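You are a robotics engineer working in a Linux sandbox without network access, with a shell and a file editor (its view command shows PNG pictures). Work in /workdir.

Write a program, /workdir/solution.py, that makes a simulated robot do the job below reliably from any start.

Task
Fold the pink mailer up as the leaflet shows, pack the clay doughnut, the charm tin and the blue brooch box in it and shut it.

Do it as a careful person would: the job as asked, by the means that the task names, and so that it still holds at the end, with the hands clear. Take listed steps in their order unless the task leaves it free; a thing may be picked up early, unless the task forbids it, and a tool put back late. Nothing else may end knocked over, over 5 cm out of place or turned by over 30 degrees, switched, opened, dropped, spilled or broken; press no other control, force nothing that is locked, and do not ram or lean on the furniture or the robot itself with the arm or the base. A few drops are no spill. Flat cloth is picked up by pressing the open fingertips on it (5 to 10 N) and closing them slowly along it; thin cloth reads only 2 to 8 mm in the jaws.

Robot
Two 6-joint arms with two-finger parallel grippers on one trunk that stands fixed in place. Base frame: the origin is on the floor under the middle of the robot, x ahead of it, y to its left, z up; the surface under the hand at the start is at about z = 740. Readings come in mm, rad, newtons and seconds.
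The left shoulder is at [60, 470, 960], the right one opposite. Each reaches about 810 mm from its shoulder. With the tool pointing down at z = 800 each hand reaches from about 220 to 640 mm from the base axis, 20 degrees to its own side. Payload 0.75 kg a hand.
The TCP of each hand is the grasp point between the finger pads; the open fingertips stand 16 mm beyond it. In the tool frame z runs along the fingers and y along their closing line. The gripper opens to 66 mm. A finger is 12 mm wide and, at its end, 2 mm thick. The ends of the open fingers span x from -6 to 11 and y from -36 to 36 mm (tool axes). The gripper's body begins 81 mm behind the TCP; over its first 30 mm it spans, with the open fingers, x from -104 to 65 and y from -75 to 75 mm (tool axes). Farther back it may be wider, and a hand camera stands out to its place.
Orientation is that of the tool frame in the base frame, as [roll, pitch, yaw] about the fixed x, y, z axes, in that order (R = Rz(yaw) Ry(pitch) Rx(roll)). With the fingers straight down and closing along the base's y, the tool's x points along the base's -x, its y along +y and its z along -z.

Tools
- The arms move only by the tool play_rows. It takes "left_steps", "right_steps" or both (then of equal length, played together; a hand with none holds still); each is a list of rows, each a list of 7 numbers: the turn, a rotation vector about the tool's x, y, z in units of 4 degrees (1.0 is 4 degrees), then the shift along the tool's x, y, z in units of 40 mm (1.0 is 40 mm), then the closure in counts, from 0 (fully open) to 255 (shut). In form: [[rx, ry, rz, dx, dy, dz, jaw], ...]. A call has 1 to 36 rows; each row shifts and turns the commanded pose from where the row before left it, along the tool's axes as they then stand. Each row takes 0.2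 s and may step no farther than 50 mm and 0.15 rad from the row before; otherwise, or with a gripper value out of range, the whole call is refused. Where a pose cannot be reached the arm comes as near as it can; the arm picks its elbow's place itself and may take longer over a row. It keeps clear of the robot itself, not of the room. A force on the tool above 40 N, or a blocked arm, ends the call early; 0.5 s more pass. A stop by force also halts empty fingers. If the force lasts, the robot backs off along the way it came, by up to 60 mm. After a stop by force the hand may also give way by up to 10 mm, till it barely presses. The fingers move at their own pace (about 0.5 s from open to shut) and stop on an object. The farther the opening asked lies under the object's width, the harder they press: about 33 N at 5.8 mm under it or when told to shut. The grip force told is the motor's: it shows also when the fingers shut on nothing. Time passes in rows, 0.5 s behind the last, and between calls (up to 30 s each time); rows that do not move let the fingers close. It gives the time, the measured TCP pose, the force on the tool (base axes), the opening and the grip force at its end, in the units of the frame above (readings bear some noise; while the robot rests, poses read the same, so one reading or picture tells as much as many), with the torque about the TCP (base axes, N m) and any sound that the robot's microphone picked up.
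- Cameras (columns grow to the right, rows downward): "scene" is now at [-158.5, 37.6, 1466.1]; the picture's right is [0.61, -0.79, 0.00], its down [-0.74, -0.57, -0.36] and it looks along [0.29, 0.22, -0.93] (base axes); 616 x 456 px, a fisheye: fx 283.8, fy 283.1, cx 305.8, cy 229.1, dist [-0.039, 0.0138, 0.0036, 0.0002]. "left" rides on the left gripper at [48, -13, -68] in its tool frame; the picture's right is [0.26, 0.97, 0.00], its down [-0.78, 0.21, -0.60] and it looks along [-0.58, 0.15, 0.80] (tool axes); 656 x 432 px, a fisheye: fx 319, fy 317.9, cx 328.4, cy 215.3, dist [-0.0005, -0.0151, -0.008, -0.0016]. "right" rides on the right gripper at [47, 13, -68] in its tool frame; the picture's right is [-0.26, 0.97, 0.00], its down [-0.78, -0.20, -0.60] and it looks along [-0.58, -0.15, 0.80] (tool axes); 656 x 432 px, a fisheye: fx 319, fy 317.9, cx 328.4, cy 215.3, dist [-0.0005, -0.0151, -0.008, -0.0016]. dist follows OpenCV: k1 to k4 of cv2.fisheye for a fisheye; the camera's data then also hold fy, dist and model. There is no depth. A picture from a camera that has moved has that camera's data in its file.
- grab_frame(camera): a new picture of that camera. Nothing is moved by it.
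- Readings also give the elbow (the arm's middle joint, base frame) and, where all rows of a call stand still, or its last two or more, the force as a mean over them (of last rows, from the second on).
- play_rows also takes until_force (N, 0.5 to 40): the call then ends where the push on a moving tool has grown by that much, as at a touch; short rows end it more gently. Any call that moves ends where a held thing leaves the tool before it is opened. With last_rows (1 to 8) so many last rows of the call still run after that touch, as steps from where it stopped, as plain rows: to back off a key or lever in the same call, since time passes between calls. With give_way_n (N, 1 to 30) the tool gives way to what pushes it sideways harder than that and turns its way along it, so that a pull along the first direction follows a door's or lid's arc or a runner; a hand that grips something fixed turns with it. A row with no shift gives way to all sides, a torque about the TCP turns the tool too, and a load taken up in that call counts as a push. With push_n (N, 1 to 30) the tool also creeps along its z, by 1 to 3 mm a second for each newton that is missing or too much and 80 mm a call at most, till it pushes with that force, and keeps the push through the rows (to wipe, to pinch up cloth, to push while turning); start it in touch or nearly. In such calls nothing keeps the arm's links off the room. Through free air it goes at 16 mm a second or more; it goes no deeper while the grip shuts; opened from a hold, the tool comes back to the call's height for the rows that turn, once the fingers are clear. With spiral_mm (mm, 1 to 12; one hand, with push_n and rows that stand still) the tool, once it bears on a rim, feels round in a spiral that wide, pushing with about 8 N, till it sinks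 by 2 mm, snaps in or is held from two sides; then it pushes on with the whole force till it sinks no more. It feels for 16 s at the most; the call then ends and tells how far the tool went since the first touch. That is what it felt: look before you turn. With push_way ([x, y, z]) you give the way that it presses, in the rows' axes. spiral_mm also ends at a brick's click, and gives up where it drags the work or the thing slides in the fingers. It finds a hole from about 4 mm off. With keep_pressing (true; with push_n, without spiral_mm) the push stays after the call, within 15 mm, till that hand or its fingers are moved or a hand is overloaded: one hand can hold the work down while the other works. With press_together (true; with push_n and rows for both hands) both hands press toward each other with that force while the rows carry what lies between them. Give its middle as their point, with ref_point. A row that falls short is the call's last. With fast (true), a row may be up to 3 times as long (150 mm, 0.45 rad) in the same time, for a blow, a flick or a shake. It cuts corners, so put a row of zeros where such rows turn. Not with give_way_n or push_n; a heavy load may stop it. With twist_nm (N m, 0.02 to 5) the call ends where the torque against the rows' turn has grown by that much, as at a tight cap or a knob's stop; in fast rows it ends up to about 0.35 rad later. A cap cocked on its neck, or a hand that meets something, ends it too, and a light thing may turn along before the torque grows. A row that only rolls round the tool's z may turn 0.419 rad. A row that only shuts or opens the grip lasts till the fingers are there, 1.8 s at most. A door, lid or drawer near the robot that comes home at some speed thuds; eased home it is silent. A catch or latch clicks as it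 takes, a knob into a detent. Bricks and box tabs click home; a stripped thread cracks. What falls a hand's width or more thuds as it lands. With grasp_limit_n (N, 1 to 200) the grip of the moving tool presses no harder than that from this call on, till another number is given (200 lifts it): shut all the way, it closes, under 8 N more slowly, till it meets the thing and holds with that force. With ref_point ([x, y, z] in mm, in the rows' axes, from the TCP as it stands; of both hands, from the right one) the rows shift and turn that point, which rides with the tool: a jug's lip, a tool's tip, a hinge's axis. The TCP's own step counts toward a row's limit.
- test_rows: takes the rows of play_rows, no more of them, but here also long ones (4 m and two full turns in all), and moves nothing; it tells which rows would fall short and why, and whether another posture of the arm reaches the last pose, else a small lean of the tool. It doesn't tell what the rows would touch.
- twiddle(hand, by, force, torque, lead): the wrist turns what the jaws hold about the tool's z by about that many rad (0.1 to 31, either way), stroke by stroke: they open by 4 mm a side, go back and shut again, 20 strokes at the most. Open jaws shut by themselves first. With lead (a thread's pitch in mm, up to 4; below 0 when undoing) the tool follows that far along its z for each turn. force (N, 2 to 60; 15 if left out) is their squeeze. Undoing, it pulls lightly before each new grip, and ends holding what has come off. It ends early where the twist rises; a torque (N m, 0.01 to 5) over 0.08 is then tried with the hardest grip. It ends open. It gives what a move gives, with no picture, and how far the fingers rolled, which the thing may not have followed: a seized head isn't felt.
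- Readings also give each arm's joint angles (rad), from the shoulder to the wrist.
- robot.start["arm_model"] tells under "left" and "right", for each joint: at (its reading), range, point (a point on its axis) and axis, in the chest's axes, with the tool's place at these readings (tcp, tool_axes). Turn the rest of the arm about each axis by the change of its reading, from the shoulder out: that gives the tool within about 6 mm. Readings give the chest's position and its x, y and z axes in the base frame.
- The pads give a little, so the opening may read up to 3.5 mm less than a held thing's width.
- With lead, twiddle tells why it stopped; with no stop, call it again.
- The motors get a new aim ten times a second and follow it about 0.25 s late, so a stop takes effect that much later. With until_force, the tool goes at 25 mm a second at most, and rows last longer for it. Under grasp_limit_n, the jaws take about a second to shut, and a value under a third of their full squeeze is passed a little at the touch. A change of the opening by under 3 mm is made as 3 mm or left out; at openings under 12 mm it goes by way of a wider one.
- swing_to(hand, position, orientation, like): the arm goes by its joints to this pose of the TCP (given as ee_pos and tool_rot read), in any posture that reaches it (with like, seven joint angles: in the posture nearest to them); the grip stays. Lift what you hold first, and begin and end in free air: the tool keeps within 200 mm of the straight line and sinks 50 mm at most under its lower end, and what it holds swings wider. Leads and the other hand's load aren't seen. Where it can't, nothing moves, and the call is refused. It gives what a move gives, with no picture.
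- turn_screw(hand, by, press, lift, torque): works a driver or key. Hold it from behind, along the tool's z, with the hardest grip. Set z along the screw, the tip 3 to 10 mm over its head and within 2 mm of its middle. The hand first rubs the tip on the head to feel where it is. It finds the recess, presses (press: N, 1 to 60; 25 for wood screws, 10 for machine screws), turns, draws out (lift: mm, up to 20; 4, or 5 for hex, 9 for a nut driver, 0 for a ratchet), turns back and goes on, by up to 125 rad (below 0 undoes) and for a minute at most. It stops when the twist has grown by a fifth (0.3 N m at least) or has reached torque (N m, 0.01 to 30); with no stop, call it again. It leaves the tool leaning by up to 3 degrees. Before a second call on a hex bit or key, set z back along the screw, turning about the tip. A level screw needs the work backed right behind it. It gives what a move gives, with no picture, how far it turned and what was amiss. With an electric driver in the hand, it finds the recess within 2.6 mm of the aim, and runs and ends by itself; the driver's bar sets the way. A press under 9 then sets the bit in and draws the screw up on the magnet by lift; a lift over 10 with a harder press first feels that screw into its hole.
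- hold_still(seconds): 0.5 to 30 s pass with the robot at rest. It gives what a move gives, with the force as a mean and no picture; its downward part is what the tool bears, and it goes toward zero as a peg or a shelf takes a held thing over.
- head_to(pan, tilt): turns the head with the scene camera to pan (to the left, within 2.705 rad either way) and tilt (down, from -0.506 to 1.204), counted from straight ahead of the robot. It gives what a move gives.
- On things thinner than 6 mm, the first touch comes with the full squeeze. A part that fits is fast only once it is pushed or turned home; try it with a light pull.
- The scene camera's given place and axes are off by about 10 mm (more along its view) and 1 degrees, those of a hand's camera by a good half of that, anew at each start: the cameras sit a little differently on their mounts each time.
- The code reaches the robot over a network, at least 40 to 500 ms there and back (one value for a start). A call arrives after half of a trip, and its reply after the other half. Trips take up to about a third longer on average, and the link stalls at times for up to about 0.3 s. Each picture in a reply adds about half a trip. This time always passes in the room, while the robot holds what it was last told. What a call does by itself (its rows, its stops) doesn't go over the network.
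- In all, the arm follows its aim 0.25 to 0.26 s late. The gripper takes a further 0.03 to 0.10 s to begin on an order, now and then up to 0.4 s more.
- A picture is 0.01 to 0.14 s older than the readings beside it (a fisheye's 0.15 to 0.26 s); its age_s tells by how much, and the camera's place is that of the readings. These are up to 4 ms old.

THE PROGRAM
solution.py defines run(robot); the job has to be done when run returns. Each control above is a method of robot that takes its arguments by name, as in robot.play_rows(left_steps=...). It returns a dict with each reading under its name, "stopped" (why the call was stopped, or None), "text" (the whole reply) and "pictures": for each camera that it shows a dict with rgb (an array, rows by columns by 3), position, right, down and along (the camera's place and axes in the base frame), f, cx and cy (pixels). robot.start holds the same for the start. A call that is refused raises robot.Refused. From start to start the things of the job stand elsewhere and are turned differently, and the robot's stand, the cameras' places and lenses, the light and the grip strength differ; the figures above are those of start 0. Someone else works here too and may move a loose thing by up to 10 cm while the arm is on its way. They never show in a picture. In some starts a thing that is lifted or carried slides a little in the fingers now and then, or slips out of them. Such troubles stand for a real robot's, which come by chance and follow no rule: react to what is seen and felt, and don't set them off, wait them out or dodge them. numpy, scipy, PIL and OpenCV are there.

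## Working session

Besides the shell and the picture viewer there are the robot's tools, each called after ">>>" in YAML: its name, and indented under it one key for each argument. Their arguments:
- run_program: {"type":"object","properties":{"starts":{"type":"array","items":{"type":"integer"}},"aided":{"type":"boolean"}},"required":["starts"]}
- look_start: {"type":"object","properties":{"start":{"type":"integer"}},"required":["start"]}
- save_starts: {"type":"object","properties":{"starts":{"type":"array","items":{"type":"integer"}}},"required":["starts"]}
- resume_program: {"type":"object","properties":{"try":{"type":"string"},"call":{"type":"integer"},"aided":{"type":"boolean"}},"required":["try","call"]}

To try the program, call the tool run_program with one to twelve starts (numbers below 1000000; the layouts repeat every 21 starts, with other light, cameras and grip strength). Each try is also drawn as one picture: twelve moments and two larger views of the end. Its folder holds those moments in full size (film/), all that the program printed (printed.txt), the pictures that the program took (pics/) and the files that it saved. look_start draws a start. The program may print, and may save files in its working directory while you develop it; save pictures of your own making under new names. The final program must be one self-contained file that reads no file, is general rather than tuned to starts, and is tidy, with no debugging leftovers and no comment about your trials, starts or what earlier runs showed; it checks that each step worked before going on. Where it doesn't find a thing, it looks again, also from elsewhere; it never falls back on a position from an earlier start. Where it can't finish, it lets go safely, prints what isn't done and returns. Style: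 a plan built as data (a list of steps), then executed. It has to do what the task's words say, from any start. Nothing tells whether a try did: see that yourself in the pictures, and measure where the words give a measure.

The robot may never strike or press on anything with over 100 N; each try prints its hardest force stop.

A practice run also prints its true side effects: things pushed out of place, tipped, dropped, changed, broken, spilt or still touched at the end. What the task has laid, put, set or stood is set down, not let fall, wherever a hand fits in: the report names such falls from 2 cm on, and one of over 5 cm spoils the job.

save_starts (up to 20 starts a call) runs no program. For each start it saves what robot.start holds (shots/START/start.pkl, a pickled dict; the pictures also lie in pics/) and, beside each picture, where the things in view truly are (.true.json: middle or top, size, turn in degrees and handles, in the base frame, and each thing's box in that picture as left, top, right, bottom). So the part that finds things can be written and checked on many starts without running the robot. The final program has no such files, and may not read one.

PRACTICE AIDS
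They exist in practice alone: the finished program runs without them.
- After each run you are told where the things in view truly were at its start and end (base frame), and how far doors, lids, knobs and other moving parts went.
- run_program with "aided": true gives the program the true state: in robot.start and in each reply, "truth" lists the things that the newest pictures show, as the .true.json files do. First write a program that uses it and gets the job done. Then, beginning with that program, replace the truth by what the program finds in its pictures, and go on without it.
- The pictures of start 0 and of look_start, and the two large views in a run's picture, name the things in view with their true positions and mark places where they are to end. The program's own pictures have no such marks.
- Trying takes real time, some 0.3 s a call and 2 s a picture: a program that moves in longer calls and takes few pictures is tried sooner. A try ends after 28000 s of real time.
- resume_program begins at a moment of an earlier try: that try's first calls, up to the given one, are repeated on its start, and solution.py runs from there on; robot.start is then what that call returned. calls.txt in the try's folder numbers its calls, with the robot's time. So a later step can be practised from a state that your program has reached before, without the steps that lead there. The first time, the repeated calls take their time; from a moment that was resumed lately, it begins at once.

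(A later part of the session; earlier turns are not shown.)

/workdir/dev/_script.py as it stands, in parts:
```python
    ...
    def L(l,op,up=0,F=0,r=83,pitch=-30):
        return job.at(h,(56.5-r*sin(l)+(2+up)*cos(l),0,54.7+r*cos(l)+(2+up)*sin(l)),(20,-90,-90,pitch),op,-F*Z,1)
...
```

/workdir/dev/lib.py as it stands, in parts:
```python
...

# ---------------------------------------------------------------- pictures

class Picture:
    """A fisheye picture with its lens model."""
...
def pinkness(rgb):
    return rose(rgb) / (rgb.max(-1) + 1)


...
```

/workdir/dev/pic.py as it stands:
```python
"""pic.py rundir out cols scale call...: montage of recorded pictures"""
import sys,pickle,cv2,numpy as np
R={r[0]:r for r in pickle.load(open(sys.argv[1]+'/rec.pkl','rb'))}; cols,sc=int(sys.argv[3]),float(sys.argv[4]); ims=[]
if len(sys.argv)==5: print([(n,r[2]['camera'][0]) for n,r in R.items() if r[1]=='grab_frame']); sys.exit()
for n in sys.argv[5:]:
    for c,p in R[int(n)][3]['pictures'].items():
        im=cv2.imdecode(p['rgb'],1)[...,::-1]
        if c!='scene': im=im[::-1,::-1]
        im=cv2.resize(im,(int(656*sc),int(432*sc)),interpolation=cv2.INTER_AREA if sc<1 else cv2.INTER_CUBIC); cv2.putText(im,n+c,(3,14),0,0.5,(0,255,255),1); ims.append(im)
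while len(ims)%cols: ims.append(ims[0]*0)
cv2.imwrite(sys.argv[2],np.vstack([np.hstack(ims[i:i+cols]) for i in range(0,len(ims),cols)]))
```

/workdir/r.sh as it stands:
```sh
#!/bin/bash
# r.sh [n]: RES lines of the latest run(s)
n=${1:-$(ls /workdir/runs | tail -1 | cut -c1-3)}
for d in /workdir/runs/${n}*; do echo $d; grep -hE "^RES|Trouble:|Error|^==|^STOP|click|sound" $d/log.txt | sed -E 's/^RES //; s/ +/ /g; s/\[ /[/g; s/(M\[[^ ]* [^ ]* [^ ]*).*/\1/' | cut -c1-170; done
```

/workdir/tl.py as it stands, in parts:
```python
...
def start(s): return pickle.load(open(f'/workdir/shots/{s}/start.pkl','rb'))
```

```bash
cd /workdir; ./r.sh | cut -c1-150
```

```text
/workdir/runs/046_start13
l bow (0, 52) w55.8 [51.9, 1.7, 90.2, 89.6, 94.2, 94.4] [38. 0.9 183. ] [1. 1. -0.9] M[371, 49, 741]a1
l bow (2, 72) w56.1 [71.6, 5.4, 90.2, 89.6, 94.2, 94.4] [29.7 1.1 172.5] [1.5 1.7 -2.9] M[371, 49, 741]a1
l bow (4, 95) w54.1 [107.1, 7.5, 90.2, 89.6, 94.2, 94.4] [27. 1. 159.] [3.8 1.7 -4.9] M[371, 49, 741]a1
l bow (4, 95) w44.9 [106.6, 7.0, 90.3, 89.6, 94.2, 94.4] [27.5 1.4 159.2] [4.5 2.1 -4.5] M[371, 49, 741]a1
l lid 5 98 w37.4 [111.2, 9.4, 90.5, 89.6, 94.2, 94.4] [38.2 1.6 145.4] [1.6 1.6 -4. ] M[371, 49, 741]a1
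l lid 7 110 w33.3 [114.7, 10.9, 90.6, 89.6, 94.2, 94.4] [34. 0.6 145.9] [-0.1 0.6 -0.2] M[371, 49, 741]a1
l lid 15 110 w31.3 [126.2, 8.7, 91.4, 89.6, 94.1, 94.4] [22.7 2. 139. ] [1.1 2. -3.1] M[363, 51, 741]a1
l lid 25 110 w30.9 [127.3, 15.6, 91.5, 89.6, 94.1, 94.4] [8.6 3.1 135.1] [1.6 3.1 0.4] M[359, 52, 741]a1
l lid 35 110 w30.9 [127.3, 25.6, 91.5, 89.6, 94.1, 94.4] [-4.9 2.7 127. ] [1.3 2.7 2.1] M[359, 52, 741]a1
l lid 45 110 w31.3 [127.8, 37.6, 91.5, 89.6, 94.1, 94.4] [-18. 2.1 114.8] [-0.6 2.1 1.9] M[359, 52, 741]a1
l lid 55 110 w31.3 [127.8, 49.6, 91.4, 89.6, 94.1, 94.4] [-27.6 1. 100.5] [-1.2 0.9 1.3] M[360, 51, 741]a2
l lid 62 110 w31.3 [125.1, 61.5, 91.4, 89.6, 94.1, 94.4] [-32.3 1.8 86.6] [-1.1 1.8 -2.1] M[365, 52, 741]a1
l lid 68 110 w31.3 [120.4, 69.0, 91.4, 89.6, 94.1, 94.4] [-34.6 2.5 76.6] [-0.3 2.5 -2.7] M[368, 54, 741]a2
l lid 73 110 w31.3 [118.4, 74.0, 91.4, 89.6, 94.1, 94.4] [-36.6 2. 69.4] [-0.5 2. -2. ] M[368, 54, 741]a2
== entered (call 417)
l let go w66.0 [100.8, 74.6, 91.4, 89.6, 94.1, 94.4] [-20.7 4.1 77.4] [1.5 4. -3.6] M[365, 55, 741]a2
l push 80 w66.0 [95.6, 83.4, 91.4, 89.6, 94.1, 94.4] [-24.5 4.9 66.2] [0.4 4.8 -4.7] M[364, 56, 741]a2
l push 86 w65.6 [88.5, 91.1, 91.4, 89.1, 94.1, 94.4] [-25.7 5.2 56.5] [0.4 5.1 -5.9] M[363, 57, 741]a2
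l push 90 w64.9 [88.3, 91.2, 91.4, 89.2, 94.1, 94.4] [-24.9 5. 56.2] [1.5 4.8 -0.4] M[363, 56, 741]a2
l push 91 w64.6 [88.0, 91.5, 91.4, 89.3, 94.1, 94.4] [-24.1 4.2 56.1] [2.4 4. 1. ] M[363, 56, 741]a2
l +8 [88.0, 91.5, 91.4, 89.4, 94.1, 94.4] [-23.7 3.7 56. ] [2.7 3.4 0.9] M[363, 55, 741]a2
l off [88.0, 91.5, 91.4, 89.4, 94.1, 94.4] [-26.7 1. 135.9] [-0.2 1. -0.7] M[362, 56, 741]a2
l +20 [88.0, 91.5, 91.4, 89.4, 94.1, 94.4] [-25.8 -0.7 141.7] [0.7 -0.7 4.8] M[362, 56, 741]a2
l +20 [88.0, 91.5, 91.4, 89.4, 94.1, 94.4] [-25.4 -1.5 144.1] [1. -1.4 7. ] M[362, 56, 741]a2
== end (call 428)
```

```bash
cd /workdir; python3 dev/pic.py runs/046_start13 /tmp/o.png 2 0.9 427 428
```

```text
(no output)
```

View /tmp/o.png

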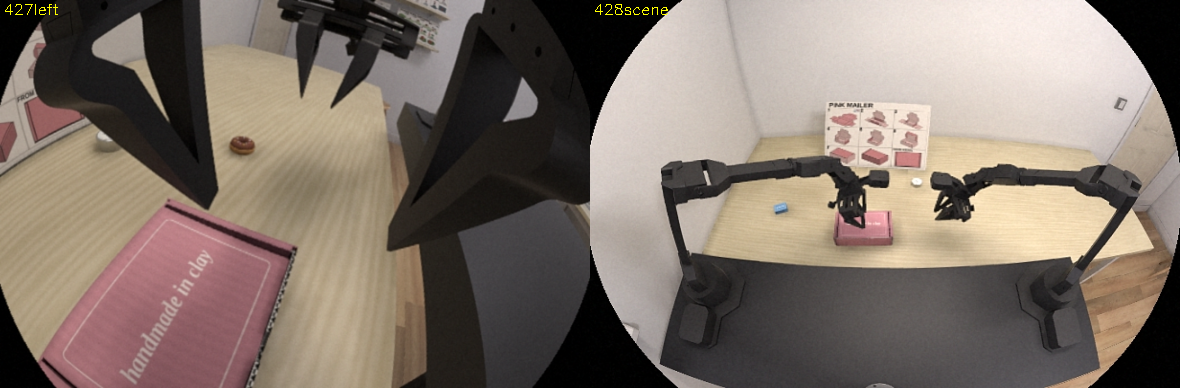

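```bash
cd /workdir/dev; cat ../tl.py; cat > v1.py <<'E'
import sys; sys.path.insert(0,'/workdir'); 
from lib import *; import tl
ims=[]
for s in range(21):
    st=tl.start(s); o=[]
    for c in ('scene','left','right'):
        p=Picture(st['pictures'][c]); pk=pinkness(p.rgb); L=p.rgb.max(-1); lit=L>60
        m=ndimage.binary_erosion(lit&(pk>np.median(pk[lit&(pk<0.15)])+0.12),iterations=3)
        o.append(f"{np.percentile(pk[lit&~ndimage.binary_dilation(m,iterations=8)],[2,50,98]).round(2).tolist()} {np.percentile(pk[m],[5,50]).round(2).tolist() if m.any() else 0} {np.median(L[m]) if m.any() else 0:.0f}")
    print(s,*[re.sub(r'(\.\d\d)\d+',r'\1',x).replace('0.','.') for x in o],sep=' | ')
    ims.append(cv2.resize(np.asarray(st['pictures']['scene']['rgb'])[...,::-1],(308,228),interpolation=cv2.INTER_AREA))
ims+=[ims[0]*0]*4
cv2.imwrite('/tmp/o.png',np.vstack([np.hstack(ims[i:i+5]) for i in range(0,25,5)]))
E
python3 v1.py
```

```text
import json,pickle,numpy as np
def truth(s):
    T={}
    for c in ['scene','right','left']:
        for x in json.load(open(f'/workdir/shots/{s}/pics/000_{c}.true.json'))['things']:
            T[x['name']]=x
    return T
def start(s): return pickle.load(open(f'/workdir/shots/{s}/start.pkl','rb'))
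0 | [-.01, .01, .07] [.18, .19] 204 | [-.04, -.02, .08] [.17, .18] 205 | [-.02, -.01, .01] [.18, .19] 211
1 | [.0, .03, .09] [.19, .2] 206 | [-.0, .01, .08] [.19, .2] 209 | [-.04, -.01, .02] [.16, .19] 243
2 | [-.02, .01, .07] [.18, .19] 207 | [-.0, .01, .1] [.19, .2] 204 | [-.04, -.02, .01] 0 0
3 | [-.03, -.01, .04] [.18, .18] 194 | [-.01, -.0, .09] [.19, .2] 205 | [-.01, -.0, .03] [.19, .2] 201
4 | [-.03, -.01, .04] [.18, .19] 182 | [-.03, -.02, .08] [.18, .19] 181 | [-.02, -.0, .02] [.18, .19] 198
5 | [.01, .03, .08] [.18, .21] 212 | [-.01, .01, .03] [.16, .2] 211 | [-.0, .01, .08] [.16, .2] 221
6 | [-.03, -.0, .06] [.14, .18] 215 | [-.02, -.0, .09] [.17, .19] 206 | [-.04, -.03, .0] 0 0
7 | [-.0, .01, .05] [.2, .2] 177 | [-.0, .01, .05] [.2, .21] 162 | [-.01, .0, .06] [.19, .2] 183
8 | [-.02, -.0, .01] [.18, .19] 167 | [.01, .03, .11] [.2, .21] 207 | [-.04, .0, .07] [.19, .2] 221
9 | [-.0, .02, .08] [.2, .21] 154 | [-.02, -.01, .04] [.19, .2] 177 | [-.02, -.01, .04] [.19, .2] 164
10 | [-.02, .02, .07] [.18, .2] 221 | [-.05, .02, .1] [.18, .2] 234 | [-.04, -.01, .08] [.17, .19] 222
11 | [-.02, .0, .05] [.18, .19] 222 | [-.03, -.01, .07] [.18, .19] 204 | [-.03, -.02, .05] [.18, .19] 209
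12 | [.01, .04, .08] [.19, .2] 219 | [-.01, .01, .1] [.17, .19] 230 | [-.05, -.01, .06] [.14, .17] 254
13 | [.01, .03, .09] [.2, .21] 214 | [-.0, .01, .06] [.2, .21] 173 | [.01, .02, .1] [.2, .21] 189
14 | [.01, .03, .08] [.2, .21] 194 | [.0, .02, .1] [.2, .2] 206 | [.02, .03, .07] [.21, .22] 216
15 | [-.02, .0, .04] [.18, .19] 209 | [.0, .02, .1] [.2, .21] 202 | [-.01, -.01, .06] [.19, .19] 220
16 | [-.0, .01, .07] [.2, .2] 175 | [-.02, -.01, .07] [.19, .2] 214 | [-.01, -.0, .06] [.19, .2] 153
17 | [-.04, -.03, .02] [.15, .16] 227 | [-.05, -.03, .0] [.16, .17] 205 | [-.02, -.01, .04] 0 0
18 | [-.0, .03, .08] [.2, .2] 239 | [.02, .03, .12] [.21, .22] 218 | [-.01, .0, .08] [.19, .2] 212
19 | [-.02, .04, .09] [.2, .22] 212 | [.04, .05, .12] [.22, .23] 209 | [-.03, .02, .09] [.2, .22] 226
20 | [-.01, .01, .07] [.18, .19] 188 | [-.02, -.0, .09] [.19, .2] 151 | [-.02, .0, .03] [.18, .19] 180
```

View /tmp/o.png

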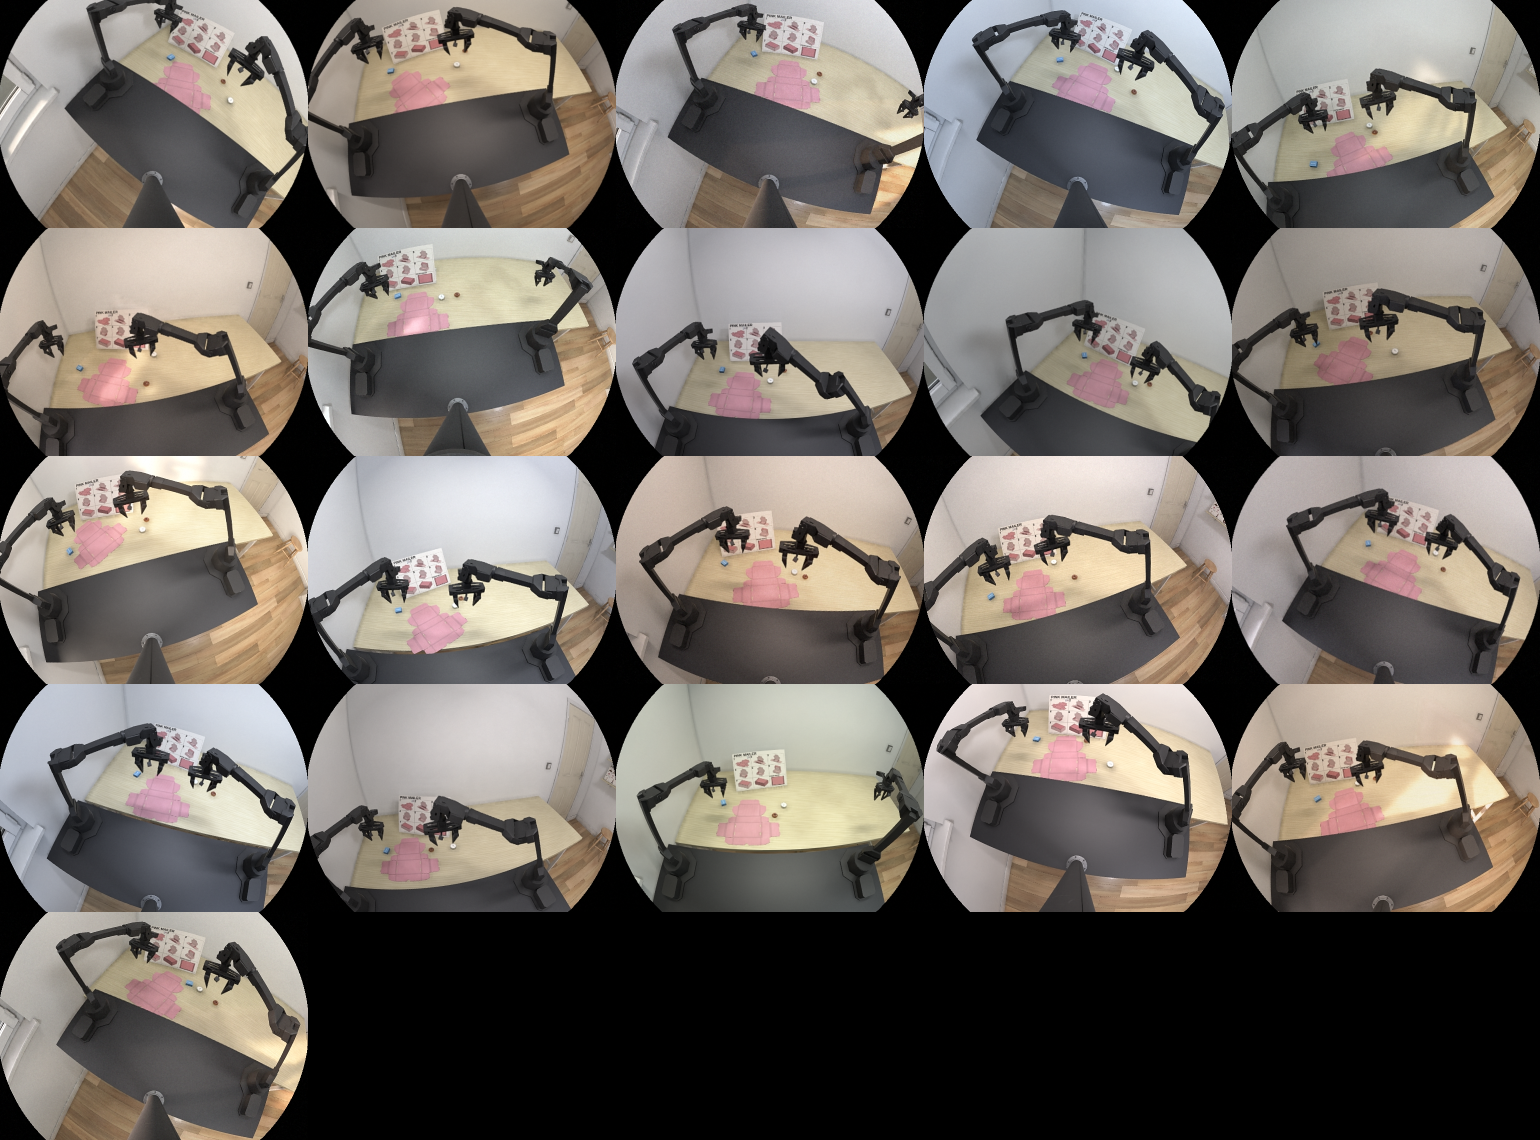

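```bash
cd /workdir; ls; ls src dev; wc -l src/*.py dev/*.py
```

```text
build.py
dev
mont.py
pics
r.sh
runs
shots
solution.py
src
start0
tl.py
dev:
_script.py
an1.py
an10.py
an11.py
an12.py
an13.py
an14.py
an15.py
an16.py
an2.py
an3.py
an4.py
an5.py
an6.py
an7.py
an8.py
an9.py
avg.png
base0.py
best.py
cal.pkl
cal2.pkl
cam.py
cams.pkl
dbg.py
dry.py
e1.py
e2.py
e3.py
e4.py
h1.py
h2.py
h3.py
h4.py
h5.py
h6.py
kin0.py
kin1.py
lib.py
lib0.py
pic.py
plot.py
q1.py
q2.py
q3.py
q4.py
q5.py
q6.py
q7.py
q8.py
q9.py
s1.py
s10.py
s11.py
s12.py
s13.py
s14.py
s15.py
s16.py
s17.py
s18.py
s19.py
s2.py
s20.py
s21.py
s22.py
s23.py
s24.py
s3.py
s4.py
s5.py
s6.py
s7.py
s8.py
s9.py
sum1.py
tests.pkl
v1.py

src:
a_geom.py
b_model.py
c_vision.py
d_rig.py
e_job.py
   149 src/a_geom.py
    86 src/b_model.py
   136 src/c_vision.py
   266 src/d_rig.py
    60 src/e_job.py
   299 dev/_script.py
    16 dev/an1.py
    14 dev/an10.py
     9 dev/an11.py
    26 dev/an12.py
    20 dev/an13.py
    25 dev/an14.py
    11 dev/an15.py
    12 dev/an16.py
    45 dev/an2.py
    14 dev/an3.py
    49 dev/an4.py
    25 dev/an5.py
    29 dev/an6.py
    14 dev/an7.py
    37 dev/an8.py
    18 dev/an9.py
    49 dev/base0.py
    21 dev/best.py
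    23 dev/cam.py
    93 dev/dbg.py
    48 dev/dry.py
    20 dev/e1.py
    21 dev/e2.py
    11 dev/e3.py
    33 dev/e4.py
    18 dev/h1.py
    27 dev/h2.py
    35 dev/h3.py
    62 dev/h4.py
    24 dev/h5.py
    94 dev/h6.py
    24 dev/kin0.py
    16 dev/kin1.py
   791 dev/lib.py
    65 dev/lib0.py
    11 dev/pic.py
    18 dev/plot.py
    11 dev/q1.py
    11 dev/q2.py
    11 dev/q3.py
    12 dev/q4.py
    13 dev/q5.py
    17 dev/q6.py
    16 dev/q7.py
     6 dev/q8.py
    14 dev/q9.py
    35 dev/s1.py
    23 dev/s10.py
    42 dev/s11.py
    45 dev/s12.py
    20 dev/s13.py
    12 dev/s14.py
    11 dev/s15.py
     6 dev/s16.py
     9 dev/s17.py
     9 dev/s18.py
    13 dev/s19.py
    13 dev/s2.py
    23 dev/s20.py
    12 dev/s21.py
    13 dev/s22.py
    15 dev/s23.py
     4 dev/s24.py
    26 dev/s3.py
    35 dev/s4.py
    29 dev/s5.py
    64 dev/s6.py
    18 dev/s7.py
    64 dev/s8.py
    77 dev/s9.py
    12 dev/sum1.py
    13 dev/v1.py
  3618 total
```

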